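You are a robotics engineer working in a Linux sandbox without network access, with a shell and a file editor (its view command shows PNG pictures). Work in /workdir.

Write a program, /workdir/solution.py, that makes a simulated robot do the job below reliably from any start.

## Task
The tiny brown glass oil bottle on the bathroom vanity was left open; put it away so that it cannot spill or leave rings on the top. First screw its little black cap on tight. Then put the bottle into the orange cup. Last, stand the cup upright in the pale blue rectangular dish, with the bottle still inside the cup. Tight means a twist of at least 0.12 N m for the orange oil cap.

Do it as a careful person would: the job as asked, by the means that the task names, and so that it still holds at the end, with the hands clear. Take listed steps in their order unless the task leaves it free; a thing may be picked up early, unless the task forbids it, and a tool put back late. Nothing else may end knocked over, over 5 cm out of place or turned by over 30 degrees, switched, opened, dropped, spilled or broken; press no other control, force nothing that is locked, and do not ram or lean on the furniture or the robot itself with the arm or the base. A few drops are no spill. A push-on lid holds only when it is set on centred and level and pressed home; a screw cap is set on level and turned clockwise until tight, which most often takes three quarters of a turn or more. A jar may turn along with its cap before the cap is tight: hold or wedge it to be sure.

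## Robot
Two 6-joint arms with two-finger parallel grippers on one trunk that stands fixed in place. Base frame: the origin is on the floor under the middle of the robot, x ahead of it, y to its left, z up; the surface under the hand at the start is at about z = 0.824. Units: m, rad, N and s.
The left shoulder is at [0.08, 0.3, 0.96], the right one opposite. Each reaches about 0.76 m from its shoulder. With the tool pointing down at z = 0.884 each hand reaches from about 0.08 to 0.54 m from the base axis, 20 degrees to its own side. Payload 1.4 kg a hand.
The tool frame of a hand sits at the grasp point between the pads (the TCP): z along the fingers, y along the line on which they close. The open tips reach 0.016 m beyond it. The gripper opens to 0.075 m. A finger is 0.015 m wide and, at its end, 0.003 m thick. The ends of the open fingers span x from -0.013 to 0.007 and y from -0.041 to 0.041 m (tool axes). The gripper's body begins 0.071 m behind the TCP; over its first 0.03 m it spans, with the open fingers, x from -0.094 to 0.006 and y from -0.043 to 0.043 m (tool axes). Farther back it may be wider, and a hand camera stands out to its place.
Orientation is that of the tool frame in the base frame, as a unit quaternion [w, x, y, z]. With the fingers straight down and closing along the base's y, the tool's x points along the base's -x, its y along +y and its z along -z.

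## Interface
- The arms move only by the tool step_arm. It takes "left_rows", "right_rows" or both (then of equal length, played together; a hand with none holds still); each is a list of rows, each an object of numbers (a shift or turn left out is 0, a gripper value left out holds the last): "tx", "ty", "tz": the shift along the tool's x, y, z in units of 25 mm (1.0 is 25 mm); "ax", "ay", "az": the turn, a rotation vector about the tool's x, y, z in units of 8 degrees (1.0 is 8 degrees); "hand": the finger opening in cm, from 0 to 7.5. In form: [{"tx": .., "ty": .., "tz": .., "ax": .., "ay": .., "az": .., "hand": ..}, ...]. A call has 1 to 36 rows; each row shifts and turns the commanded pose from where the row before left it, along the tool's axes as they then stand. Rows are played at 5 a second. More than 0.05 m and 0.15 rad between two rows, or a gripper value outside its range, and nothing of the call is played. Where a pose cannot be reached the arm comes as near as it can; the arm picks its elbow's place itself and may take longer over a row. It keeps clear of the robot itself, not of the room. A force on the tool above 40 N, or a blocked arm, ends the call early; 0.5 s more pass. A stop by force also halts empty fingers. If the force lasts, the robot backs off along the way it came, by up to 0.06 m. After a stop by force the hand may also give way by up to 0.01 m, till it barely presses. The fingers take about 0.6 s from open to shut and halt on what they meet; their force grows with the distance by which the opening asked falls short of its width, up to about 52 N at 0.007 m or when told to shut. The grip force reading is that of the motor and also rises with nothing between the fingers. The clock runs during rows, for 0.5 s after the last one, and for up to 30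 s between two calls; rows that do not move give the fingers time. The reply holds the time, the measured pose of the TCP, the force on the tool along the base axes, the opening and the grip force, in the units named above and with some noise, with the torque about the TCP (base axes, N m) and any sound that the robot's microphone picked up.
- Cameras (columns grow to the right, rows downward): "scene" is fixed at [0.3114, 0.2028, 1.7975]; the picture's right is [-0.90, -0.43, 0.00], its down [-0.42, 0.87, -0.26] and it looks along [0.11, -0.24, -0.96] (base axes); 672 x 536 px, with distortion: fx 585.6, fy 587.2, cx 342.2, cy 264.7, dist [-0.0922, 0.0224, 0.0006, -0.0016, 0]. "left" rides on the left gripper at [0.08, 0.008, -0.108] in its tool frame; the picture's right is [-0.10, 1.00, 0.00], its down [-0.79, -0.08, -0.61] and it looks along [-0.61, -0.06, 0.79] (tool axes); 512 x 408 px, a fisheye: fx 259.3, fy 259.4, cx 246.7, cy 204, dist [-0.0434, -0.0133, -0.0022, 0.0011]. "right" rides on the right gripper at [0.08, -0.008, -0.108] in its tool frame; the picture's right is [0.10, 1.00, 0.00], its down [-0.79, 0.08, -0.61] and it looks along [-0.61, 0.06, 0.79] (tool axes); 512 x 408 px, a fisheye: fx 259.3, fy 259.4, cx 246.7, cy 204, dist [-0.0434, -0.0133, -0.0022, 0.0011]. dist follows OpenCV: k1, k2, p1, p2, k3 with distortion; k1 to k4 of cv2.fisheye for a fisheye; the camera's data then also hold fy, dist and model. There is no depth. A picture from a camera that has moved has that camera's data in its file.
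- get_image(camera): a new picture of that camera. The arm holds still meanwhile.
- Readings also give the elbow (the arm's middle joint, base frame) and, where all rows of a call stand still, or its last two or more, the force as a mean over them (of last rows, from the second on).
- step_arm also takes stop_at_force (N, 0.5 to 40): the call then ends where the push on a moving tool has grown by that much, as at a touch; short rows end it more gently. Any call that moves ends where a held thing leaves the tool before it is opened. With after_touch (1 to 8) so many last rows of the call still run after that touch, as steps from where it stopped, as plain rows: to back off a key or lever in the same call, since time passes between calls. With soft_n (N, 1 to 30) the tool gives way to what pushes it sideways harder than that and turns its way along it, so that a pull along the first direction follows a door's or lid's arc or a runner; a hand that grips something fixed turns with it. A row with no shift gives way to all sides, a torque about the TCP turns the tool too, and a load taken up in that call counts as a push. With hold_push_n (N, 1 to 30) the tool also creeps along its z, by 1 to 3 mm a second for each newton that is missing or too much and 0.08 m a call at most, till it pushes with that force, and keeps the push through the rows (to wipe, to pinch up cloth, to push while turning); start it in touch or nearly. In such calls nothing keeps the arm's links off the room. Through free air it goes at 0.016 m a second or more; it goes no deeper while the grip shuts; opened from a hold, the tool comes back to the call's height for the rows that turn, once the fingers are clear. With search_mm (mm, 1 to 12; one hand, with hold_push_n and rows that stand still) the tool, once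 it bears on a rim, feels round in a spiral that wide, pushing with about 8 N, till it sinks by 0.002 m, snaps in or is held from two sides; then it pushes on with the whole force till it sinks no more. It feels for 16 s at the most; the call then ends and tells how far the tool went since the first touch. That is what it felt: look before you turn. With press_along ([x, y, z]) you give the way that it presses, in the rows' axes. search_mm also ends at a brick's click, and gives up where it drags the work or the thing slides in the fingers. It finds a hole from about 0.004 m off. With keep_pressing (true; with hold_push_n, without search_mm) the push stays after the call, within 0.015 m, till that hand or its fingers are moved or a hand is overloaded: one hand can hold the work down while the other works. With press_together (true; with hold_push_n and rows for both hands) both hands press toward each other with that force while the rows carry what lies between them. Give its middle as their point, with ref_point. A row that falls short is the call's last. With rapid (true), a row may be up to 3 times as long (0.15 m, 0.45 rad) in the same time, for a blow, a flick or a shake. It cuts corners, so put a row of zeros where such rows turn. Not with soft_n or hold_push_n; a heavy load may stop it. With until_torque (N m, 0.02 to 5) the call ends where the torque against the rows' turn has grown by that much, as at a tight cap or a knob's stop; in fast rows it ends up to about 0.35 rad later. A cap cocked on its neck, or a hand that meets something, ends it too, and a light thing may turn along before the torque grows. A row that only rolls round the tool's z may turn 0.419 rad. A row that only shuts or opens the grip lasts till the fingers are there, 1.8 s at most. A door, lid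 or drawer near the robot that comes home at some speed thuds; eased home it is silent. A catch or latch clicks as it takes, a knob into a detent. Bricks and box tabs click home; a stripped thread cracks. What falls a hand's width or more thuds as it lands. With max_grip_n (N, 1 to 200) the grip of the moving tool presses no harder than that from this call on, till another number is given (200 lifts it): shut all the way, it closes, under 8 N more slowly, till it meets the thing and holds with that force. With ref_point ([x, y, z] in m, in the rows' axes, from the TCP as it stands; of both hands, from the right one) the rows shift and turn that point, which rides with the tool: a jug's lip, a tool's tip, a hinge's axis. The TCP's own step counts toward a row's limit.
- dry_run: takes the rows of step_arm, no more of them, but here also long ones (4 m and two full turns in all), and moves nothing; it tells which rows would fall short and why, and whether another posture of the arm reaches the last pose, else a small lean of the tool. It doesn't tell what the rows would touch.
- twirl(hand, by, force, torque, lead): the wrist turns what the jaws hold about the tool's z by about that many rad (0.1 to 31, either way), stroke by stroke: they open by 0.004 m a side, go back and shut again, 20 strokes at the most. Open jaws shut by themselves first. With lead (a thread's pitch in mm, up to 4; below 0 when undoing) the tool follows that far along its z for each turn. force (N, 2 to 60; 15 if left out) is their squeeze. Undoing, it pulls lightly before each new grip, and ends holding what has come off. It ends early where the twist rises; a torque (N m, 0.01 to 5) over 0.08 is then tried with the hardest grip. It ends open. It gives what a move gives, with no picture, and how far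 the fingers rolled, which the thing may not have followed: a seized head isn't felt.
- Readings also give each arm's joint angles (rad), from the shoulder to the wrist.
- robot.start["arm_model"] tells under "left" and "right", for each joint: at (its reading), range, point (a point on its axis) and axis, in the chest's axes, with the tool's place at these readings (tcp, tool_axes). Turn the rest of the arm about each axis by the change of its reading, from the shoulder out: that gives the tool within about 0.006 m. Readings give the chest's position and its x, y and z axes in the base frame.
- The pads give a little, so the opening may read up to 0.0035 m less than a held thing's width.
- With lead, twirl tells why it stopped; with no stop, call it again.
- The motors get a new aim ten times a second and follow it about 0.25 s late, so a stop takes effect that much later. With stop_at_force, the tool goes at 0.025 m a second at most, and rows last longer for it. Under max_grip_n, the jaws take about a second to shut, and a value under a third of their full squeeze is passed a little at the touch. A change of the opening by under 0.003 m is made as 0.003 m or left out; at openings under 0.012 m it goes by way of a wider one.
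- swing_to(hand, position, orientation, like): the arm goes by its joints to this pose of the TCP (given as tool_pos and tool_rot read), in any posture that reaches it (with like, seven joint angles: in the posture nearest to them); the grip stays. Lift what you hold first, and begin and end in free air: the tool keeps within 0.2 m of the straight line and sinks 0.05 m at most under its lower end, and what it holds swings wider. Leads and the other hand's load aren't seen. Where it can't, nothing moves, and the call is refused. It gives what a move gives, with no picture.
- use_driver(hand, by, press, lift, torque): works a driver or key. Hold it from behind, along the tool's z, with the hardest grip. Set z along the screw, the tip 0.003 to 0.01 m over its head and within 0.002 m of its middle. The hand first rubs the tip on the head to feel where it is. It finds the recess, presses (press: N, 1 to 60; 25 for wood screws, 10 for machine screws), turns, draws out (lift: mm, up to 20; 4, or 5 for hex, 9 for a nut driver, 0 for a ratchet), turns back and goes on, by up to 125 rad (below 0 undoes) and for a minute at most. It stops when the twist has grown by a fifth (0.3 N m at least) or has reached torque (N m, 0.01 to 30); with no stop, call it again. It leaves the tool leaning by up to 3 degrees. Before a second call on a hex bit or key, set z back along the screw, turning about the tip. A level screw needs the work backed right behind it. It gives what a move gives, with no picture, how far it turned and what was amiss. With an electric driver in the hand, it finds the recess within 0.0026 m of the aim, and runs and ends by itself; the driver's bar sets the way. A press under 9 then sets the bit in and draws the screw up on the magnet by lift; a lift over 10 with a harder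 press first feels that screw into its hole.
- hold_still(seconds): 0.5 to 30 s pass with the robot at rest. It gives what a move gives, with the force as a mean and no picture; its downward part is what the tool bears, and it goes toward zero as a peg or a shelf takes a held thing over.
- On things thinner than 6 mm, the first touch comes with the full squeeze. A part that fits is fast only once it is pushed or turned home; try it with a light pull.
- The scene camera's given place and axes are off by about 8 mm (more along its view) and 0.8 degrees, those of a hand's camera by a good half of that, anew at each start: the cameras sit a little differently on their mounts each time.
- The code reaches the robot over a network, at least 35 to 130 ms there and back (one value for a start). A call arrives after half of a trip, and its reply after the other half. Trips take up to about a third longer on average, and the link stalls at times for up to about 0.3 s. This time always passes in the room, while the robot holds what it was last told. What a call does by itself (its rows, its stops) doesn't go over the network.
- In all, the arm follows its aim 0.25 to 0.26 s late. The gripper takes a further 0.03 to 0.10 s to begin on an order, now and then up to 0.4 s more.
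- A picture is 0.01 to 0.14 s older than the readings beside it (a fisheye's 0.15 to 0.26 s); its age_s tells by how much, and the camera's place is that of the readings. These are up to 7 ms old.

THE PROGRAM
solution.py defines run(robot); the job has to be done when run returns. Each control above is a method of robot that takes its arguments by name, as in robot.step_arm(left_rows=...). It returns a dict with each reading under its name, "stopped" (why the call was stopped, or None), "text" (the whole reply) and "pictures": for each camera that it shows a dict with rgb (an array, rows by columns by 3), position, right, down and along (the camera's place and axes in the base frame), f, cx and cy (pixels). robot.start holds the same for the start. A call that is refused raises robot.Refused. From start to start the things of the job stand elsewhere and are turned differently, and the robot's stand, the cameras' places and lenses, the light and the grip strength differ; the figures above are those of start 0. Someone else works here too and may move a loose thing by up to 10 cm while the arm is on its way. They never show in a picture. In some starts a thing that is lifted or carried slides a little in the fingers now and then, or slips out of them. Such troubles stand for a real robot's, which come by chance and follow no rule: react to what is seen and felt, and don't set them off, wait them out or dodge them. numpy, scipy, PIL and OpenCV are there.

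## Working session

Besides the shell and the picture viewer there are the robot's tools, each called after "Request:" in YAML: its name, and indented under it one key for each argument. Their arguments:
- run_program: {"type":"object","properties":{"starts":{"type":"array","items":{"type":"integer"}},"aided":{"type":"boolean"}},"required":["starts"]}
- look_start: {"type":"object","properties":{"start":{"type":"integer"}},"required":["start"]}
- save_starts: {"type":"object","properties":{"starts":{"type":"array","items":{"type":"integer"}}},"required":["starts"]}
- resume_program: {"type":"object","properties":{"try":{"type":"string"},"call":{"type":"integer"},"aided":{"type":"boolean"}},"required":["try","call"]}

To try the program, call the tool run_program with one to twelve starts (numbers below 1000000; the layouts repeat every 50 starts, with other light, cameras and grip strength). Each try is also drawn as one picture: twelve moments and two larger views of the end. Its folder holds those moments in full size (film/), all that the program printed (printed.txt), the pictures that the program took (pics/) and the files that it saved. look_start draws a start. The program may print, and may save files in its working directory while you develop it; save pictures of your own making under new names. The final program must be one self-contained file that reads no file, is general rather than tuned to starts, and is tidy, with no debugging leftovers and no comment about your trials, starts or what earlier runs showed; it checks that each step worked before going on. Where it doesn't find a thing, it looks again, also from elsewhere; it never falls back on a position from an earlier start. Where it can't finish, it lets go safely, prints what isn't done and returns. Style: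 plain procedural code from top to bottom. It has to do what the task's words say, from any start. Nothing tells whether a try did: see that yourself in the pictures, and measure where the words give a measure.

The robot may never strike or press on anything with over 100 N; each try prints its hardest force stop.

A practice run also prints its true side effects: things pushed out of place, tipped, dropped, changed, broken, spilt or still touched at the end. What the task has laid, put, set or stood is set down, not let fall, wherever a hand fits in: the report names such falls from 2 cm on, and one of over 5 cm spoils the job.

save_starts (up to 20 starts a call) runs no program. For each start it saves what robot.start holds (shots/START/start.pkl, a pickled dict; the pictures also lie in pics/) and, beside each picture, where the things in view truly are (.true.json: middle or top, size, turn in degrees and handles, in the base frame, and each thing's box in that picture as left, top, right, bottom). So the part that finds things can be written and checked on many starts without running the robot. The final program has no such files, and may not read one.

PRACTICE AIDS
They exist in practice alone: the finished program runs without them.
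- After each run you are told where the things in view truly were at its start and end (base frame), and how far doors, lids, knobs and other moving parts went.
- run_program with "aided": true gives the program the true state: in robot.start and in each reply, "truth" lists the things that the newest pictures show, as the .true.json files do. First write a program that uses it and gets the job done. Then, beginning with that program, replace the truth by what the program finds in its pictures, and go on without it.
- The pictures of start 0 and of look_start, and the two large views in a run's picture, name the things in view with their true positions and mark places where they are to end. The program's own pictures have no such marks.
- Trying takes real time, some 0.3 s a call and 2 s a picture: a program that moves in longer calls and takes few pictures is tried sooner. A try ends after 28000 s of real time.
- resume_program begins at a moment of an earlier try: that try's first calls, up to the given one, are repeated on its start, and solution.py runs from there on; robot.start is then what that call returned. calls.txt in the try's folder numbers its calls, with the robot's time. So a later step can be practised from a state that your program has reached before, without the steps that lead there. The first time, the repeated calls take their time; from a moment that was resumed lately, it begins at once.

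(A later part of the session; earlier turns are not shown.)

Request:
run_program:
  starts: [64,162,163,214,106,108]
  aided: true

```text
start 64: the program ran to its end; ended at 498 s after 265 calls; force stops 0; side effects: none; picture: runs/031_start64/film.png
truly, at the start (base frame, m): orange oil bottle middle [0.474, -0.062, 0.858], turned 163.0 degrees; orange cup middle [0.526, 0.054, 0.872], turned 54.0 degrees; soap dish middle [0.524, -0.223, 0.839], turned -65.0 degrees; curling iron switch middle [0.5, -0.347, 0.866], slid to 0.0 (shut 0.0, open 0.012); coil hair tie middle [0.436, -0.429, 0.974], turned 35.0 degrees; hair dryer cord middle [0.467, -0.437, 0.927]; fuchsia lipstick middle [0.414, -0.484, 0.995], turned -45.0 degrees; fuchsia lipstick cap middle [0.414, -0.484, 1.02], turned -45.0 degrees; curling iron middle [0.543, -0.391, 0.843], turned -45.0 degrees; glass ring dish middle [0.488, -0.481, 0.985], turned -45.0 degrees; coil hair tie middle [0.429, -0.53, 0.974], turned -5.0 degrees; curling iron clamp middle [0.577, -0.424, 0.861], turned to -0.0 degrees (shut 0.0, open 20.0); curling iron cord middle [0.56, -0.341, 0.719]; orange oil cap middle [0.679, 0.17, 0.837], turned -45.0 degrees; toilet flush lever middle [0.474, -0.518, 0.728], turned to -0.0 degrees (shut 0.0, open 32.0); coil hair tie middle [0.539, -0.539, 0.974], turned -45.0 degrees
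truly, at the end (base frame, m): orange oil bottle middle [0.528, -0.223, 0.867], turned 152.0 degrees; orange cup middle [0.525, -0.22, 0.877], turned 26.0 degrees; soap dish middle [0.524, -0.223, 0.839], turned -65.0 degrees; coil hair tie middle [0.436, -0.429, 0.974], turned 35.0 degrees; fuchsia lipstick middle [0.414, -0.484, 0.995], turned -45.0 degrees; fuchsia lipstick cap middle [0.414, -0.484, 1.02], turned -45.0 degrees; hair dryer cord middle [0.467, -0.437, 0.927]; curling iron switch middle [0.5, -0.347, 0.866], slid to 0.0 (shut 0.0, open 0.012); orange oil cap middle [0.528, -0.223, 0.896], turned -149.0 degrees; coil hair tie middle [0.429, -0.53, 0.974], turned -5.0 degrees; glass ring dish middle [0.488, -0.481, 0.985], turned -45.0 degrees; curling iron middle [0.543, -0.391, 0.843], turned -45.0 degrees; black claw clip middle [0.479, -0.57, 0.989], turned -30.0 degrees; curling iron clamp middle [0.577, -0.424, 0.861], turned to -0.0 degrees (shut 0.0, open 20.0); black claw clip jaw middle [0.468, -0.59, 0.985], turned to -0.0 degrees (shut 0.0, open 45.0); coil hair tie middle [0.539, -0.539, 0.974], turned -45.0 degrees
truly, parts that move: curling iron switch slides from 0 (shut) to 12 (open) mm: 0 at the start, 0 to 0 on the way, 0 at the end; curling iron clamp turns from 0 (shut) to 20 (open) degrees: -0 at the start, -0 to -0 on the way, -0 at the end; toilet flush lever turns from 0 (shut) to 32 (open) degrees: -0 at the start, -0 to -0 on the way, -0 at the end; water spray trigger turns from 0 (shut) to 22 (open) degrees: -0 at the start, -0 to -0 on the way, -0 at the end; sink stopper slides from 0 (shut) to 6 (open) mm: 0 at the start, 0 to 0 on the way, 0 at the end; black claw clip jaw turns from 0 (shut) to 45 (open) degrees: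 -0 at the start, -0 to -0 on the way, -0 at the end; hair dryer switch slides from 0 (shut) to 18 (open) mm: 0 at the start, 0 to 0 on the way, 0 at the end; beard wash pump slides from 0 (shut) to 14 (open) mm: -0 at the start, -0 to -0 on the way, -0 at the end
done: the capped bottle stands in the cup, and the cup in the dish

start 162: the program ran to its end; ended at 463 s after 240 calls; force stops 0; side effects: none; picture: runs/031_start162/film.png
truly, at the start (base frame, m): orange oil bottle middle [0.388, -0.002, 0.858], turned 43.0 degrees; orange cup middle [0.503, 0.081, 0.872], turned -47.0 degrees; soap dish middle [0.45, -0.136, 0.839], turned 46.0 degrees; curling iron switch middle [0.465, -0.312, 0.866], slid to 0.0 (shut 0.0, open 0.012); curling iron middle [0.508, -0.355, 0.843], turned -45.0 degrees; hair dryer cord middle [0.432, -0.401, 0.927]; coil hair tie middle [0.401, -0.394, 0.974], turned 35.0 degrees; curling iron clamp middle [0.542, -0.389, 0.861], turned to -0.0 degrees (shut 0.0, open 20.0); curling iron cord middle [0.525, -0.306, 0.719]; water spray trigger middle [0.607, -0.275, 0.96], turned to -0.0 degrees (shut 0.0, open 22.0); glass ring dish middle [0.453, -0.445, 0.985], turned -45.0 degrees; water spray bottle middle [0.636, -0.291, 0.917], turned -120.0 degrees; orange oil cap middle [0.643, 0.205, 0.837], turned -45.0 degrees; toilet flush lever middle [0.439, -0.482, 0.728], turned to -0.0 degrees (shut 0.0, open 32.0); beard wash bottle middle [0.716, -0.26, 0.899], turned -155.0 degrees; beard wash pump middle [0.713, -0.253, 0.997], slid to -0.0 (shut 0.0, open 0.014)
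truly, at the end (base frame, m): orange oil bottle middle [0.453, -0.133, 0.867], turned 43.0 degrees; orange cup middle [0.451, -0.132, 0.877], turned -64.0 degrees; soap dish middle [0.45, -0.136, 0.839], turned 46.0 degrees; coil hair tie middle [0.401, -0.394, 0.974], turned 35.0 degrees; fuchsia lipstick middle [0.378, -0.449, 0.995], turned -45.0 degrees; fuchsia lipstick cap middle [0.378, -0.449, 1.02], turned -45.0 degrees; hair dryer cord middle [0.432, -0.401, 0.927]; curling iron switch middle [0.465, -0.312, 0.866], slid to 0.0 (shut 0.0, open 0.012); coil hair tie middle [0.393, -0.495, 0.974], turned -5.0 degrees; glass ring dish middle [0.453, -0.445, 0.985], turned -45.0 degrees; orange oil cap middle [0.453, -0.133, 0.896], turned -147.0 degrees; curling iron middle [0.508, -0.355, 0.843], turned -45.0 degrees; black claw clip middle [0.444, -0.535, 0.989], turned -30.0 degrees; black claw clip jaw middle [0.433, -0.554, 0.985], turned to -0.0 degrees (shut 0.0, open 45.0); curling iron clamp middle [0.542, -0.389, 0.861], turned to -0.0 degrees (shut 0.0, open 20.0); coil hair tie middle [0.503, -0.503, 0.974], turned -45.0 degrees
truly, parts that move: curling iron switch slides from 0 (shut) to 12 (open) mm: 0 at the start, 0 to 0 on the way, 0 at the end; curling iron clamp turns from 0 (shut) to 20 (open) degrees: -0 at the start, -0 to -0 on the way, -0 at the end; water spray trigger turns from 0 (shut) to 22 (open) degrees: -0 at the start, -0 to -0 on the way, -0 at the end; toilet flush lever turns from 0 (shut) to 32 (open) degrees: -0 at the start, -0 to -0 on the way, -0 at the end; beard wash pump slides from 0 (shut) to 14 (open) mm: -0 at the start, -0 to -0 on the way, -0 at the end; sink stopper slides from 0 (shut) to 6 (open) mm: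 0 at the start, 0 to 0 on the way, 0 at the end; black claw clip jaw turns from 0 (shut) to 45 (open) degrees: -0 at the start, -0 to -0 on the way, -0 at the end; cold sink handle turns from 0 (shut) to 70 (open) degrees: 0 at the start, 0 to 0 on the way, 0 at the end
trouble: the left hand was stopped while lifting
done: the capped bottle stands in the cup, and the cup in the dish

start 163: the program ran to its end; ended at 427 s after 218 calls; force stops 0; side effects: none; picture: runs/031_start163/film.png
truly, at the start (base frame, m): orange oil bottle middle [0.435, 0.052, 0.858], turned 103.0 degrees; orange cup middle [0.506, 0.083, 0.872], turned 40.0 degrees; soap dish middle [0.453, -0.141, 0.839], turned -53.0 degrees; curling iron middle [0.508, -0.355, 0.843], turned -45.0 degrees; hair dryer cord middle [0.432, -0.401, 0.927]; coil hair tie middle [0.401, -0.394, 0.974], turned 35.0 degrees; curling iron clamp middle [0.542, -0.389, 0.861], turned to -0.0 degrees (shut 0.0, open 20.0); curling iron cord middle [0.525, -0.306, 0.719]; water spray trigger middle [0.607, -0.275, 0.96], turned to -0.0 degrees (shut 0.0, open 22.0); fuchsia lipstick middle [0.378, -0.449, 0.995], turned -45.0 degrees; glass ring dish middle [0.453, -0.445, 0.985], turned -45.0 degrees; water spray bottle middle [0.636, -0.291, 0.917], turned -120.0 degrees; fuchsia lipstick cap middle [0.378, -0.449, 1.02], turned -45.0 degrees; orange oil cap middle [0.643, 0.205, 0.837], turned -45.0 degrees; coil hair tie middle [0.393, -0.495, 0.974], turned -5.0 degrees; toilet flush lever middle [0.439, -0.482, 0.728], turned to -0.0 degrees (shut 0.0, open 32.0)
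truly, at the end (base frame, m): orange oil bottle middle [0.456, -0.146, 0.867], turned 108.0 degrees; orange cup middle [0.454, -0.143, 0.877], turned 21.0 degrees; soap dish middle [0.453, -0.141, 0.839], turned -53.0 degrees; coil hair tie middle [0.401, -0.394, 0.974], turned 35.0 degrees; fuchsia lipstick middle [0.378, -0.449, 0.995], turned -45.0 degrees; fuchsia lipstick cap middle [0.378, -0.449, 1.02], turned -45.0 degrees; hair dryer cord middle [0.432, -0.401, 0.927]; curling iron switch middle [0.465, -0.312, 0.866], slid to 0.0 (shut 0.0, open 0.012); coil hair tie middle [0.393, -0.495, 0.974], turned -5.0 degrees; glass ring dish middle [0.453, -0.445, 0.985], turned -45.0 degrees; orange oil cap middle [0.456, -0.146, 0.896], turned -104.0 degrees; curling iron middle [0.508, -0.355, 0.843], turned -45.0 degrees; black claw clip middle [0.444, -0.535, 0.989], turned -30.0 degrees; black claw clip jaw middle [0.433, -0.554, 0.985], turned to -0.0 degrees (shut 0.0, open 45.0); curling iron clamp middle [0.542, -0.389, 0.861], turned to -0.0 degrees (shut 0.0, open 20.0); coil hair tie middle [0.503, -0.503, 0.974], turned -45.0 degrees
truly, parts that move: curling iron clamp turns from 0 (shut) to 20 (open) degrees: -0 at the start, -0 to -0 on the way, -0 at the end; water spray trigger turns from 0 (shut) to 22 (open) degrees: -0 at the start, -0 to -0 on the way, -0 at the end; toilet flush lever turns from 0 (shut) to 32 (open) degrees: -0 at the start, -0 to -0 on the way, -0 at the end; curling iron switch slides from 0 (shut) to 12 (open) mm: 0 at the start, 0 to 0 on the way, 0 at the end; black claw clip jaw turns from 0 (shut) to 45 (open) degrees: -0 at the start, -0 to -0 on the way, -0 at the end; sink stopper slides from 0 (shut) to 6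 (open) mm: 0 at the start, 0 to 0 on the way, 0 at the end; beard wash pump slides from 0 (shut) to 14 (open) mm: -0 at the start, -0 to -0 on the way, -0 at the end; cold sink handle turns from 0 (shut) to 70 (open) degrees: 0 at the start, 0 to 0 on the way, 0 at the end
done: the capped bottle stands in the cup, and the cup in the dish

start 214: the program ran to its end; ended at 577 s after 276 calls; force stops 0; side effects: none; picture: runs/031_start214/film.png
truly, at the start (base frame, m): orange oil bottle middle [0.474, -0.062, 0.858], turned 163.0 degrees; orange cup middle [0.526, 0.054, 0.872], turned 54.0 degrees; soap dish middle [0.524, -0.223, 0.839], turned -65.0 degrees; curling iron switch middle [0.5, -0.347, 0.866], slid to 0.0 (shut 0.0, open 0.012); coil hair tie middle [0.436, -0.429, 0.974], turned 35.0 degrees; hair dryer cord middle [0.467, -0.437, 0.927]; fuchsia lipstick middle [0.414, -0.484, 0.995], turned -45.0 degrees; fuchsia lipstick cap middle [0.414, -0.484, 1.02], turned -45.0 degrees; curling iron middle [0.543, -0.391, 0.843], turned -45.0 degrees; glass ring dish middle [0.488, -0.481, 0.985], turned -45.0 degrees; coil hair tie middle [0.429, -0.53, 0.974], turned -5.0 degrees; curling iron clamp middle [0.577, -0.424, 0.861], turned to -0.0 degrees (shut 0.0, open 20.0); curling iron cord middle [0.56, -0.341, 0.719]; toilet flush lever middle [0.474, -0.518, 0.728], turned to -0.0 degrees (shut 0.0, open 32.0); orange oil cap middle [0.679, 0.17, 0.837], turned -45.0 degrees; coil hair tie middle [0.539, -0.539, 0.974], turned -45.0 degrees
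truly, at the end (base frame, m): orange oil bottle middle [0.532, -0.22, 0.867], turned 150.0 degrees; orange cup middle [0.529, -0.217, 0.877], turned 27.0 degrees; soap dish middle [0.524, -0.223, 0.839], turned -65.0 degrees; coil hair tie middle [0.436, -0.429, 0.974], turned 35.0 degrees; fuchsia lipstick middle [0.414, -0.484, 0.995], turned -45.0 degrees; fuchsia lipstick cap middle [0.414, -0.484, 1.02], turned -45.0 degrees; hair dryer cord middle [0.467, -0.437, 0.927]; curling iron switch middle [0.5, -0.347, 0.866], slid to 0.0 (shut 0.0, open 0.012); orange oil cap middle [0.532, -0.22, 0.896], turned -141.0 degrees; coil hair tie middle [0.429, -0.53, 0.974], turned -5.0 degrees; glass ring dish middle [0.488, -0.481, 0.985], turned -45.0 degrees; curling iron middle [0.543, -0.391, 0.843], turned -45.0 degrees; black claw clip middle [0.479, -0.57, 0.989], turned -30.0 degrees; curling iron clamp middle [0.577, -0.424, 0.861], turned to -0.0 degrees (shut 0.0, open 20.0); black claw clip jaw middle [0.468, -0.59, 0.985], turned to -0.0 degrees (shut 0.0, open 45.0); coil hair tie middle [0.539, -0.539, 0.974], turned -45.0 degrees
truly, parts that move: curling iron switch slides from 0 (shut) to 12 (open) mm: 0 at the start, 0 to 0 on the way, 0 at the end; curling iron clamp turns from 0 (shut) to 20 (open) degrees: -0 at the start, -0 to -0 on the way, -0 at the end; toilet flush lever turns from 0 (shut) to 32 (open) degrees: -0 at the start, -0 to -0 on the way, -0 at the end; water spray trigger turns from 0 (shut) to 22 (open) degrees: -0 at the start, -0 to -0 on the way, -0 at the end; black claw clip jaw turns from 0 (shut) to 45 (open) degrees: -0 at the start, -0 to -0 on the way, -0 at the end; hair dryer switch slides from 0 (shut) to 18 (open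) mm: 0 at the start, 0 to 0 on the way, 0 at the end; beard wash pump slides from 0 (shut) to 14 (open) mm: -0 at the start, -0 to -0 on the way, -0 at the end; sink stopper slides from 0 (shut) to 6 (open) mm: 0 at the start, 0 to 0 on the way, 0 at the end
done: the capped bottle stands in the cup, and the cup in the dish

start 106: the program ran to its end; ended at 472 s after 246 calls; force stops 0; side effects: none; picture: runs/031_start106/film.png
truly, at the start (base frame, m): orange oil bottle middle [0.479, -0.008, 0.858], turned -96.0 degrees; orange cup middle [0.583, 0.16, 0.872], turned -162.0 degrees; soap dish middle [0.464, -0.147, 0.839], turned 108.0 degrees; curling iron switch middle [0.465, -0.312, 0.866], slid to 0.0 (shut 0.0, open 0.012); curling iron middle [0.508, -0.355, 0.843], turned -45.0 degrees; hair dryer cord middle [0.432, -0.401, 0.927]; coil hair tie middle [0.401, -0.394, 0.974], turned 35.0 degrees; curling iron clamp middle [0.542, -0.389, 0.861], turned to -0.0 degrees (shut 0.0, open 20.0); curling iron cord middle [0.525, -0.306, 0.719]; water spray trigger middle [0.607, -0.275, 0.96], turned to -0.0 degrees (shut 0.0, open 22.0); glass ring dish middle [0.453, -0.445, 0.985], turned -45.0 degrees; water spray bottle middle [0.636, -0.291, 0.917], turned -120.0 degrees; orange oil cap middle [0.643, 0.205, 0.837], turned -45.0 degrees; toilet flush lever middle [0.439, -0.482, 0.728], turned to -0.0 degrees (shut 0.0, open 32.0); beard wash bottle middle [0.716, -0.26, 0.899], turned -155.0 degrees; beard wash pump middle [0.713, -0.253, 0.997], slid to -0.0 (shut 0.0, open 0.014)
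truly, at the end (base frame, m): orange oil bottle middle [0.474, -0.152, 0.867], turned -110.0 degrees; orange cup middle [0.467, -0.146, 0.877], turned 166.0 degrees; soap dish middle [0.464, -0.147, 0.839], turned 108.0 degrees; coil hair tie middle [0.401, -0.394, 0.974], turned 35.0 degrees; fuchsia lipstick middle [0.378, -0.449, 0.995], turned -45.0 degrees; fuchsia lipstick cap middle [0.378, -0.449, 1.02], turned -45.0 degrees; hair dryer cord middle [0.432, -0.401, 0.927]; curling iron switch middle [0.465, -0.312, 0.866], slid to 0.0 (shut 0.0, open 0.012); coil hair tie middle [0.393, -0.495, 0.974], turned -5.0 degrees; glass ring dish middle [0.453, -0.445, 0.985], turned -45.0 degrees; orange oil cap middle [0.474, -0.152, 0.896], turned -82.0 degrees; curling iron middle [0.508, -0.355, 0.843], turned -45.0 degrees; black claw clip middle [0.444, -0.535, 0.989], turned -30.0 degrees; black claw clip jaw middle [0.433, -0.554, 0.985], turned to -0.0 degrees (shut 0.0, open 45.0); hair dryer switch middle [0.2, -0.615, 1.021], slid to 0.0 (shut 0.0, open 0.018); coil hair tie middle [0.503, -0.503, 0.974], turned -45.0 degrees
truly, parts that move: curling iron switch slides from 0 (shut) to 12 (open) mm: 0 at the start, 0 to 0 on the way, 0 at the end; curling iron clamp turns from 0 (shut) to 20 (open) degrees: -0 at the start, -0 to -0 on the way, -0 at the end; water spray trigger turns from 0 (shut) to 22 (open) degrees: -0 at the start, -0 to -0 on the way, -0 at the end; toilet flush lever turns from 0 (shut) to 32 (open) degrees: -0 at the start, -0 to -0 on the way, -0 at the end; beard wash pump slides from 0 (shut) to 14 (open) mm: -0 at the start, -0 to -0 on the way, -0 at the end; sink stopper slides from 0 (shut) to 6 (open) mm: 0 at the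 start, 0 to 0 on the way, 0 at the end; hand soap pump slides from 0 (shut) to 14 (open) mm: -0 at the start, -0 to -0 on the way, -0 at the end; black claw clip jaw turns from 0 (shut) to 45 (open) degrees: -0 at the start, -0 to -0 on the way, -0 at the end
done: the capped bottle stands in the cup, and the cup in the dish

start 108: the program ran to its end; ended at 485 s after 250 calls; force stops 0; side effects: none; picture: runs/031_start108/film.png
truly, at the start (base frame, m): orange oil bottle middle [0.426, 0.025, 0.858], turned -172.0 degrees; orange cup middle [0.588, 0.168, 0.872], turned -145.0 degrees; soap dish middle [0.428, -0.125, 0.839], turned -19.0 degrees; curling iron switch middle [0.465, -0.312, 0.866], slid to 0.0 (shut 0.0, open 0.012); curling iron middle [0.508, -0.355, 0.843], turned -45.0 degrees; hair dryer cord middle [0.432, -0.401, 0.927]; curling iron clamp middle [0.542, -0.389, 0.861], turned to -0.0 degrees (shut 0.0, open 20.0); curling iron cord middle [0.525, -0.306, 0.719]; water spray trigger middle [0.607, -0.275, 0.96], turned to -0.0 degrees (shut 0.0, open 22.0); water spray bottle middle [0.636, -0.291, 0.917], turned -120.0 degrees; orange oil cap middle [0.643, 0.205, 0.837], turned -45.0 degrees; toilet flush lever middle [0.439, -0.482, 0.728], turned to -0.0 degrees (shut 0.0, open 32.0); beard wash bottle middle [0.716, -0.26, 0.899], turned -155.0 degrees; beard wash pump middle [0.713, -0.253, 0.997], slid to -0.0 (shut 0.0, open 0.014); cold sink handle middle [0.776, -0.162, 0.888], turned to 0.0 degrees (shut 0.0, open 70.0); curling iron plug middle [0.737, -0.32, 1.07], turned -135.0 degrees
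truly, at the end (base frame, m): orange oil bottle middle [0.433, -0.129, 0.867], turned 177.0 degrees; orange cup middle [0.425, -0.122, 0.877], turned -178.0 degrees; soap dish middle [0.428, -0.125, 0.839], turned -19.0 degrees; coil hair tie middle [0.401, -0.394, 0.974], turned 35.0 degrees; fuchsia lipstick middle [0.378, -0.449, 0.995], turned -45.0 degrees; fuchsia lipstick cap middle [0.378, -0.449, 1.02], turned -45.0 degrees; hair dryer cord middle [0.432, -0.401, 0.927]; curling iron switch middle [0.465, -0.312, 0.866], slid to 0.0 (shut 0.0, open 0.012); orange oil cap middle [0.433, -0.129, 0.896], turned -127.0 degrees; coil hair tie middle [0.393, -0.495, 0.974], turned -5.0 degrees; glass ring dish middle [0.453, -0.445, 0.985], turned -45.0 degrees; curling iron middle [0.508, -0.355, 0.843], turned -45.0 degrees; black claw clip middle [0.444, -0.535, 0.989], turned -30.0 degrees; black claw clip jaw middle [0.433, -0.554, 0.985], turned to -0.0 degrees (shut 0.0, open 45.0); curling iron clamp middle [0.542, -0.389, 0.861], turned to -0.0 degrees (shut 0.0, open 20.0); hair dryer switch middle [0.2, -0.615, 1.021], slid to 0.0 (shut 0.0, open 0.018)
truly, parts that move: curling iron switch slides from 0 (shut) to 12 (open) mm: 0 at the start, 0 to 0 on the way, 0 at the end; curling iron clamp turns from 0 (shut) to 20 (open) degrees: -0 at the start, -0 to -0 on the way, -0 at the end; water spray trigger turns from 0 (shut) to 22 (open) degrees: -0 at the start, -0 to -0 on the way, -0 at the end; toilet flush lever turns from 0 (shut) to 32 (open) degrees: -0 at the start, -0 to -0 on the way, -0 at the end; beard wash pump slides from 0 (shut) to 14 (open) mm: -0 at the start, -0 to -0 on the way, -0 at the end; cold sink handle turns from 0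 (shut) to 70 (open) degrees: 0 at the start, 0 to 0 on the way, 0 at the end; sink stopper slides from 0 (shut) to 6 (open) mm: 0 at the start, 0 to 0 on the way, 0 at the end; hand soap pump slides from 0 (shut) to 14 (open) mm: -0 at the start, -0 to -0 on the way, -0 at the end
done: the capped bottle stands in the cup, and the cup in the dish
```

```bash
cd /workdir; grep -n "trouble" -B6 -A14 runs/031_start162/dev.txt | cut -c1-190; grep -h '!!' runs/031*/dev.txt | grep -v "torque grew" | cut -c1-200
```

```text
88-  T  324.5 cap[387, -6, 887]y-139t0 bottle[387, -6, 859]y51t0 cup[503, 81, 872]y-47t0
89-> carry ['left', [0.438, 0.031, 0.829], 0.012] call 153 t=324
90- pic28 left fingers:0.84/0.88 cup:0.95/1.00 bottle:0.64/0.66 |  bottle[-0.1 -2.2  0. ]t1/1 cup[-1.8 -0.7 -0.4]t0/0 0.2s
91- pic29 left fingers:0.82/0.88 cup:0.88/1.00 bottle:0.76/0.65 |  bottle[ 1.  -2.  -1.3]t0/1 cup[-1.9 -0.7 -0.4]t0/0 0.2s
92-> carry ['left', [0.501, 0.08, 0.829], 0.1, ['cup']] call 159 t=329
93-   !! 160 step_arm ['stopped in row 8 (left hand): the held thing left the tool; the commanded pose is now the measured one']
94:trouble: the left hand was stopped while lifting
95-> let_go ['left'] call 160 t=332
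96-> let_go ['right'] call 162 t=336
97-> let_go ['left'] call 162 t=336
98-> let_go ['right'] call 162 t=336
99-> put_bottle_in_cup [] call 162 t=336
100-> locate ['cup'] call 162 t=336
101- pic30 scene cup:0.97/1.00 |   cup[-1.9 -0.6 -0.4]t0/0 0.1s
102-   search scene bottle 1 (array([431.55,  32.12, 829.  ]), array([0., 0., 1.])) 0.81 0.1s
103-   search scene bottle 24 (array([475.74,  79.03, 842.6 ]), array([-0.71, -0.71,  0.  ])) 0.57 3.8s
104-> locate ['bottle'] call 164 t=336
105- pic31 scene cup:0.98/1.00 bottle:0.85/1.00 |  bottle[-1.3 -0.   0.5]t0/0 cup[-1.9 -0.6 -0.4]t0/0 0.1s
106-> grasp ['left', 'top', -0.623, 0.436] call 165 t=336
107- pic32 left fingers:0.87/1.00 cup:0.88/1.00 bottle:0.74/1.00 |  bottle[-0.6 -0.6  0.5]t0/0 cup[-1.9 -0.6 -0.4]t0/0 0.1s
108- pic33 scene bottle:0.62/0.42 |  bottle[-0.7 -0.6  0.5]t0/0 cup[-1.9 -0.6 -0.4]t0/0 0.1s
   !! 160 step_arm ['stopped in row 8 (left hand): the held thing left the tool; the commanded pose is now the measured one']
```

```bash
cd /workdir && cat mkfinal.sh && ./mkfinal.sh && cmp solution.py final_v1.py && echo same && wc solution.py
```

```text
#!/bin/sh
cd /workdir; cat src/a_base.py src/b_see.py src/c_move.py src/d_look.py src/e_job.py src/f_cap.py src/g_run.py > solution.py
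same
 1854 10382 81146 solution.py
```

```bash
cd /workdir && sed -n 1,420p final_v1.py
```

```text
"""Cap the oil bottle, put it into the orange cup and stand the cup in the blue dish.

Every picture is matched against the outlines of the things and the fingers. That gives the things' places
and also how far the arms and cameras are off their readings. The steps of the job, at the end of this file,
each check their result; after any trouble the hands let go, and the job goes on from the first step not done.
"""
import functools

import cv2
import numpy as np
from scipy.ndimage import gaussian_filter, map_coordinates
from scipy.spatial import ConvexHull
from scipy.spatial.transform import Rotation

MM = 0.001
DEG = np.pi / 180
UP = np.array([0.0, 0.0, 1.0])
HANDS = ("left", "right")
JOINTS = [0, 1, 3, 4, 5, 6]
TOP = 0.829

S = {}


# ---------------------------------------------------------------- geometry
# A pose is a pair (position, rotation matrix).

def unit(v):
    return v / (np.linalg.norm(v, axis=-1, keepdims=True) + 1e-12)


def turn(v):
    """Rotation matrix of a rotation vector."""
    return cv2.Rodrigues(np.asarray(v, float))[0]


def turn_of(R):
    """Rotation vector of a rotation matrix."""
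    return Rotation.from_matrix(R).as_rotvec()


def compose(a, b):
    return a[0] + a[1] @ b[0], a[1] @ b[1]


def inverse(a):
    return -a[1].T @ a[0], a[1].T


def apply(pose, points):
    return points @ pose[1].T + pose[0]


def shifted(pose, by):
    return pose[0] + np.asarray(by, float), pose[1]


def turned_about(pose, point, vector):
    R = turn(vector)
    return point + R @ (pose[0] - point), R @ pose[1]


def difference(a, b):
    """Shift and turn, in base axes, that lead from pose b to pose a."""
    return np.r_[a[0] - b[0], turn_of(a[1] @ b[1].T)]


def between(a, b, t):
    d = difference(b, a) * t
    return a[0] + d[:3], turn(d[3:]) @ a[1]


def heading(angle):
    return np.array([np.cos(angle), np.sin(angle), 0.0])


def bearing(v):
    return np.arctan2(v[1], v[0])


def tool_at(point, axes, depth):
    """The tool's pose with these axes that has this point between its pads, depth beyond the TCP."""
    return point - axes[:, 2] * depth, axes


def flat_distance(a, b):
    return float(np.linalg.norm((a - b)[:2]))


def leaning(azimuth, tilt):
    """Tool axes with the fingers tilted from straight down toward azimuth, closing level."""
    return turn(UP * azimuth) @ turn([0, -tilt, 0]) @ np.diag([-1.0, 1.0, -1.0])


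def azimuth_of(pose):
    return bearing(pose[1][:, 2] - pose[1][:, 0])


def tilt_of(pose):
    return np.arctan2(-pose[1][2, 0], -pose[1][2, 2])


# ---------------------------------------------------------------- shapes
# A shape is a list of convex parts, each given by its corners.

def lathe(profile):
    a = np.linspace(0, 2 * np.pi, 48, endpoint=False)
    return np.vstack([np.c_[r * np.cos(a), r * np.sin(a), np.full(48, h)] for r, h in profile]) * MM


def slab(levels):
    return np.array([[x, y, z] for xs, ys, z in levels for x in xs for y in ys], float) * MM


SHAPES = {
    "cap": [lathe([(9.1, 0), (9.1, 15.0), (8.3, 15.8)])],
    "bottle": [lathe([(11.8, 0), (13.6, 2), (13.6, 40), (12.4, 42.7), (7, 49.2)]),
               lathe([(6.9, 49), (6.9, 52)]), lathe([(6, 51), (6, 60)])],
    "cup": [lathe([(26.9, 0), (27.8, 1.5), (33.4, 85.1)])],
}
DISH = np.array([65, 45, 20]) * MM
LABEL_TOP = 37 * MM
NECK_TOP = 60 * MM
CAP_SEAT = 50.5 * MM
CUP_FLOOR = 6 * MM
CUP_MOUTH = 31.5 * MM
DISH_FLOOR = 7 * MM
DISH_CELL = 3 * MM


def radius(name):
    return max(part[:, 0].max() for part in S["shape"][name])


def height(name):
    return max(part[:, 2].max() for part in S["shape"][name])


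# What a hand's camera sees of a finger's edge: tool x, distance from the pad, tool z.
FINGER_EDGE = np.array([[-39.75, 0, -35.81], [-17.52, 0, -1.12], [-4.15, 0, 14.11], [6.08, 0, 13.99],
                        [6.15, 2.55, 14.84], [7.32, 6.75, -13.87], [8.74, 20.35, -50.32]]) * MM


def hand_shape(width):
    """The fingers, the gripper's body, its motors and the camera on its stalk, in tool axes."""
    levels = [((-6, 6.5), 2.6, 15), ((-28, 7.3), 7, -14), ((-47, 8), 17, -38), ((-66, 8), 22, -50), ((-94, 8), 26, -58)]
    parts = [slab([(xs, (side * width / MM / 2, side * (width / MM / 2 + thick)), z)
                   for xs, thick, z in levels[i:i + 2]]) for side in (-1, 1) for i in range(4)]
    wide = max(43, width / MM / 2 + 27)
    boxes = [((-94, 7), (-wide, wide), -57, -72), ((-94, 6), (-43, 43), -72, -88), ((-94, -76), (-20, 20), -88, -110),
             ((-78, -10), (-34, 34), -88, -190), ((-12, 72), (-14, 14), -116, -130), ((69, 101), (-22, 22), -105, -139)]
    return parts + [slab([(xs, ys, near), (xs, ys, far)]) for xs, ys, near, far in boxes]


# ---------------------------------------------------------------- arms

def read_pose(hand):
    w, x, y, z = S["now"][hand + "_tool_rot"]
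    return np.array(S["now"][hand + "_tool_pos"]), Rotation.from_quat([x, y, z, w]).as_matrix()


def read_joints(hand):
    return np.array(S["now"][hand + "_joint angles"])[JOINTS]


def opening(hand):
    return S["now"][hand + "_width"]


def load_arm(start, hand):
    model = start["arm_model"][hand]
    chest = np.array(start["chest position"]), np.array(start["chest axes"]).T
    axes = Rotation.from_matrix(np.array(model["tool_axes"]).T).as_matrix()
    return {"at": np.array(model["at"])[JOINTS], "range": np.array(model["range"])[JOINTS],
            "points": apply(chest, np.array(model["point"])[JOINTS]),
            "axes": unit(np.array(model["axis"])[JOINTS]) @ chest[1].T,
            "tool": compose(chest, (np.array(model["tcp"]), axes))}


def chain(hand, q):
    """The tool's pose at joint angles q, with a point on each joint's axis and that axis."""
    arm = S["arm"][hand]
    frame, points, axes = (np.zeros(3), np.eye(3)), [], []
    for point, axis, angle in zip(arm["points"], arm["axes"], q - arm["at"]):
        points.append(apply(frame, point))
        axes.append(frame[1] @ axis)
        frame = turned_about(frame, points[-1], axes[-1] * angle)
    return compose(frame, arm["tool"]), np.array(points), np.array(axes)


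def solve_joints(hand, pose, q=None):
    """Joint angles that give this pose with the elbow up, or None."""
    arm = S["arm"][hand]
    low, high = arm["range"][:, 0] - 0.1, arm["range"][:, 1] + 0.1
    low[2] = 0.25
    q = arm["at"] if q is None else q
    for _ in range(25):
        tool, points, axes = chain(hand, q)
        error = difference(pose, tool) * [1, 1, 1, 0.2, 0.2, 0.2]
        if np.linalg.norm(error) < 2e-5:
            return q
        J = np.vstack([np.cross(axes, tool[0] - points).T, 0.2 * axes.T])
        step = J.T @ np.linalg.solve(J @ J.T + 1e-5 * np.eye(6), error)
        q, before = np.clip(q + step * min(1, 0.5 / np.abs(step).max()), low, high), q
        if np.abs(q - before).max() < 1e-5:
            break
    return None


def reachable(hand, pose):
    """Whether the arm takes this true pose with some room left in every joint, and its wrist clear of the chest."""
    q = solve_joints(hand, pose)
    if q is None:
        return False
    q, limits = q - value(("zero", hand)), S["arm"][hand]["range"]
    wrist = chain(hand, q)[1][3]
    if wrist[0] < 0.188 and wrist[2] < 1.02:
        return False
    return bool(np.all(q > limits[:, 0] + 0.08) and np.all(q < limits[:, 1] - 0.08) and q[2] > 0.45)


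def shoulder(hand):
    return S["arm"][hand]["points"][0]


# ---------------------------------------------------------------- belief
# One Gaussian holds what is unknown: how the joints and cameras differ from their readings,
# and where the things are. A thing's pose is kept in the base frame or in the hand that holds it.

def add_unknown(name, spread, mean=0.0):
    n, k = len(S["x"]), len(spread)
    S["slot"][name] = slice(n, n + k)
    S["x"] = np.r_[S["x"], np.zeros(k) + mean]
    S["P"] = np.pad(S["P"], (0, k))
    S["P"][n:, n:] = np.diag(np.square(spread))


def reset_unknown(name, mean, spread):
    s = S["slot"][name]
    S["x"][s] = mean
    S["P"][s, :] = S["P"][:, s] = 0
    S["P"][s, s] = np.diag(np.square(spread))


def loosen(name, spread):
    s = S["slot"][name]
    S["P"][s, s] += np.diag(np.square(spread))


def value(name, x=None):
    return (S["x"] if x is None else x)[S["slot"][name]]


PLAY = np.array([0.13, 0.08, 0.1, 0.12, 0.14, 0.14]) * DEG
BACKLASH = np.array([0.18, 0.0, 0.04, 0.08, 0.1, 0.05]) * DEG


def posture(hand, q, side):
    """What the errors of an arm depend on: its joints' axes, their load and the side of their play."""
    tool, points, axes = chain(hand, q)
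    weights = [(points[2], 2, 15.0), (points[3], 3, 10.0), ((points[5] + tool[0]) / 2, 6, 10.0)]
    load = sum(weight * (np.cross(at - points, -UP) * axes).sum(1) * (np.arange(6) < last)
               for at, last, weight in weights)
    return {"q": q, "points": points, "axes": axes, "load": load, "side": side}


def joint_errors(hand, stance, x=None):
    sag = np.r_[0, value(("sag", hand), x), 0, 0] * (stance["load"] - [0, 6, 3.5, 0.4, 0, 0])
    return value(("zero", hand), x) + value(("play", hand), x) + sag - BACKLASH * stance["side"]


def note_posture(hand):
    """Follows the joints: each one that has moved has a new place within its play."""
    q, old = read_joints(hand), S["stance"][hand]
    moved = q - old["q"]
    keep = np.exp(-np.maximum(np.abs(moved) - 0.001, 0) / 0.03)
    s = S["slot"]["play", hand]
    S["x"][s] *= keep
    S["P"][s, :] *= keep[:, None]
    S["P"][:, s] *= keep
    loosen(("play", hand), PLAY * np.sqrt(1 - keep ** 2))
    S["stance"][hand] = posture(hand, q, np.clip(old["side"] + moved / 0.004, -1, 1))


def tool_pose(hand, x=None, read=None):
    """Where the tool truly is."""
    stance = S["stance"][hand]
    pose = read or S["read"][hand]
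    for point, axis, error in list(zip(stance["points"], stance["axes"], joint_errors(hand, stance, x)))[::-1]:
        pose = turned_about(pose, point, axis * error)
    return pose


def as_read(hand, pose):
    """The reading that the tool will have when it truly is at this pose."""
    q = solve_joints(hand, pose, S["stance"][hand]["q"])
    stance = S["stance"][hand] if q is None else posture(hand, q, S["stance"][hand]["side"])
    for point, axis, error in list(zip(stance["points"], stance["axes"], joint_errors(hand, stance)))[::-1]:
        pose = turned_about(pose, point, -axis * error)
    return pose


def local_pose(name, x=None):
    v = value(name, x)
    return v[:3].copy(), turn(v[3:]) @ S["axes"][name]


def thing_pose(name, x=None):
    holder = S["holder"][name]
    return compose(tool_pose(holder, x), local_pose(name, x)) if holder else local_pose(name, x)


def place_of(name):
    return thing_pose(name)[0]


def slopes(pose_at):
    """How a pose shifts and turns with each unknown."""
    x, (p, R) = S["x"], pose_at(S["x"])
    J = np.zeros((6, len(x)))
    for i, step in enumerate(np.eye(len(x)) * 1e-6):
        p2, R2 = pose_at(x + step)
        M = R2 @ R.T
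        J[:, i] = np.r_[p2 - p, M[2, 1], M[0, 2], M[1, 0]] / 1e-6
    return J


def hand_over(name, holder):
    """From now on the thing rides with this hand (None: it stays where it is)."""
    def local(x):
        pose = thing_pose(name, x)
        return compose(inverse(tool_pose(holder, x)), pose) if holder else pose
    s, (p, R) = S["slot"][name], local(S["x"])
    F = np.eye(len(S["x"]))
    F[s] = slopes(local)
    S["P"] = F @ S["P"] @ F.T
    S["x"][s], S["axes"][name], S["holder"][name] = np.r_[p, 0, 0, 0], R, holder
    loosen(name, [1e-4] * 6)


def stand_at(name, place, spread, floor=TOP):
    """Believes the thing to stand upright at about this place."""
    S["holder"][name], S["axes"][name] = None, np.eye(3)
    reset_unknown(name, [place[0], place[1], floor, 0, 0, 0],
                  [spread, spread, 0.2 * MM if floor == TOP else 2 * MM] + [0.1 * DEG] * 3)
    S["known"].add(name)


def lay_at(name, pose):
    """Believes the thing to lie on its side at about this pose."""
    S["holder"][name], S["axes"][name] = None, pose[1]
    reset_unknown(name, [*pose[0], 0, 0, 0], [0.03, 0.03, 1.5 * MM, 3 * DEG, 3 * DEG, 10 * DEG])
    S["known"].add(name)


def lean_of(name):
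    return np.arccos(np.clip(thing_pose(name)[1][2, 2], -1, 1))


def learn(J, error, spread):
    """Takes in a linear measurement of the unknowns."""
    gain = S["P"] @ J.T @ np.linalg.inv(J @ S["P"] @ J.T + np.diag(np.square(spread)))
    S["x"] = S["x"] + gain @ error
    S["P"] = S["P"] - gain @ J @ S["P"]
    S["P"] = (S["P"] + S["P"].T) / 2


def begin(robot):
    start = robot.start
    S.clear()
    S.update(robot=robot, now=start, x=np.zeros(0), P=np.zeros((0, 0)), slot={}, axes={}, holder={},
             known=set(), arm={}, stance={}, read={}, aim={}, mount={}, white={}, rays={}, vanity=None, dish=None,
             shape=dict(SHAPES), loose=set(SHAPES), grip={}, taken_from={}, done=set(), turned=0.0)
    for hand in HANDS:
        S["arm"][hand] = load_arm(start, hand)
        S["stance"][hand] = posture(hand, read_joints(hand), np.zeros(6))
        S["read"][hand] = S["aim"][hand] = read_pose(hand)
        S["mount"][hand] = compose(inverse(read_pose(hand)), stated_pose(start["pictures"][hand]))
        add_unknown(("zero", hand), np.array([0.6, 0.8, 1.2, 1.5, 1.8, 2.0]) * DEG)
        add_unknown(("sag", hand), np.array([0.08, 0.15, 0.3]) * DEG, np.array([0.02, 0.2, 0.2]) * DEG)
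        add_unknown(("play", hand), PLAY)
        add_unknown(("camera", hand), [4 * MM, 4 * MM, 8 * MM] + [0.35 * DEG] * 3)
    add_unknown(("camera", "scene"), [7 * MM, 7 * MM, 14 * MM] + [0.7 * DEG] * 3)
    for name in SHAPES:
        add_unknown(name, [1.0] * 6)
        S["holder"][name], S["axes"][name] = None, np.eye(3)


# ---------------------------------------------------------------- cameras

def stated_pose(picture):
    axes = np.array([picture["right"], picture["down"], picture["along"]]).T
    return np.array(picture["position"]), Rotation.from_matrix(axes).as_matrix()


def camera_pose(view, x=None):
    name = view["camera"]
    v = value(("camera", name), x)
    pose = compose(tool_pose(name, x), S["mount"][name]) if name in HANDS else stated_pose(view)
    return compose(pose, (v[:3], turn(v[3:])))


def bend(angle, k):
    a2 = angle * angle
    return angle * (1 + a2 * (k[0] + a2 * (k[1] + a2 * (k[2] + a2 * k[3]))))


def project(view, camera, points):
    """Pixels of points given in the frame in which the camera has this pose."""
    v, k = (points - camera[0]) @ camera[1], view["dist"]
    if view["model"] == "fisheye":
        r = np.hypot(v[..., 0], v[..., 1]) + 1e-12
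        scale = bend(np.minimum(np.arctan2(r, v[..., 2]), 1.7), k) / r
        u, w = v[..., 0] * scale, v[..., 1] * scale
    else:
        depth = np.maximum(v[..., 2], 0.02)
        a, b = v[..., 0] / depth, v[..., 1] / depth
        r2 = np.minimum(a * a + b * b, 1.5)
        scale = 1 + r2 * (k[0] + r2 * (k[1] + r2 * k[4]))
        u = a * scale + 2 * k[2] * a * b + k[3] * (r2 + 2 * a * a)
```

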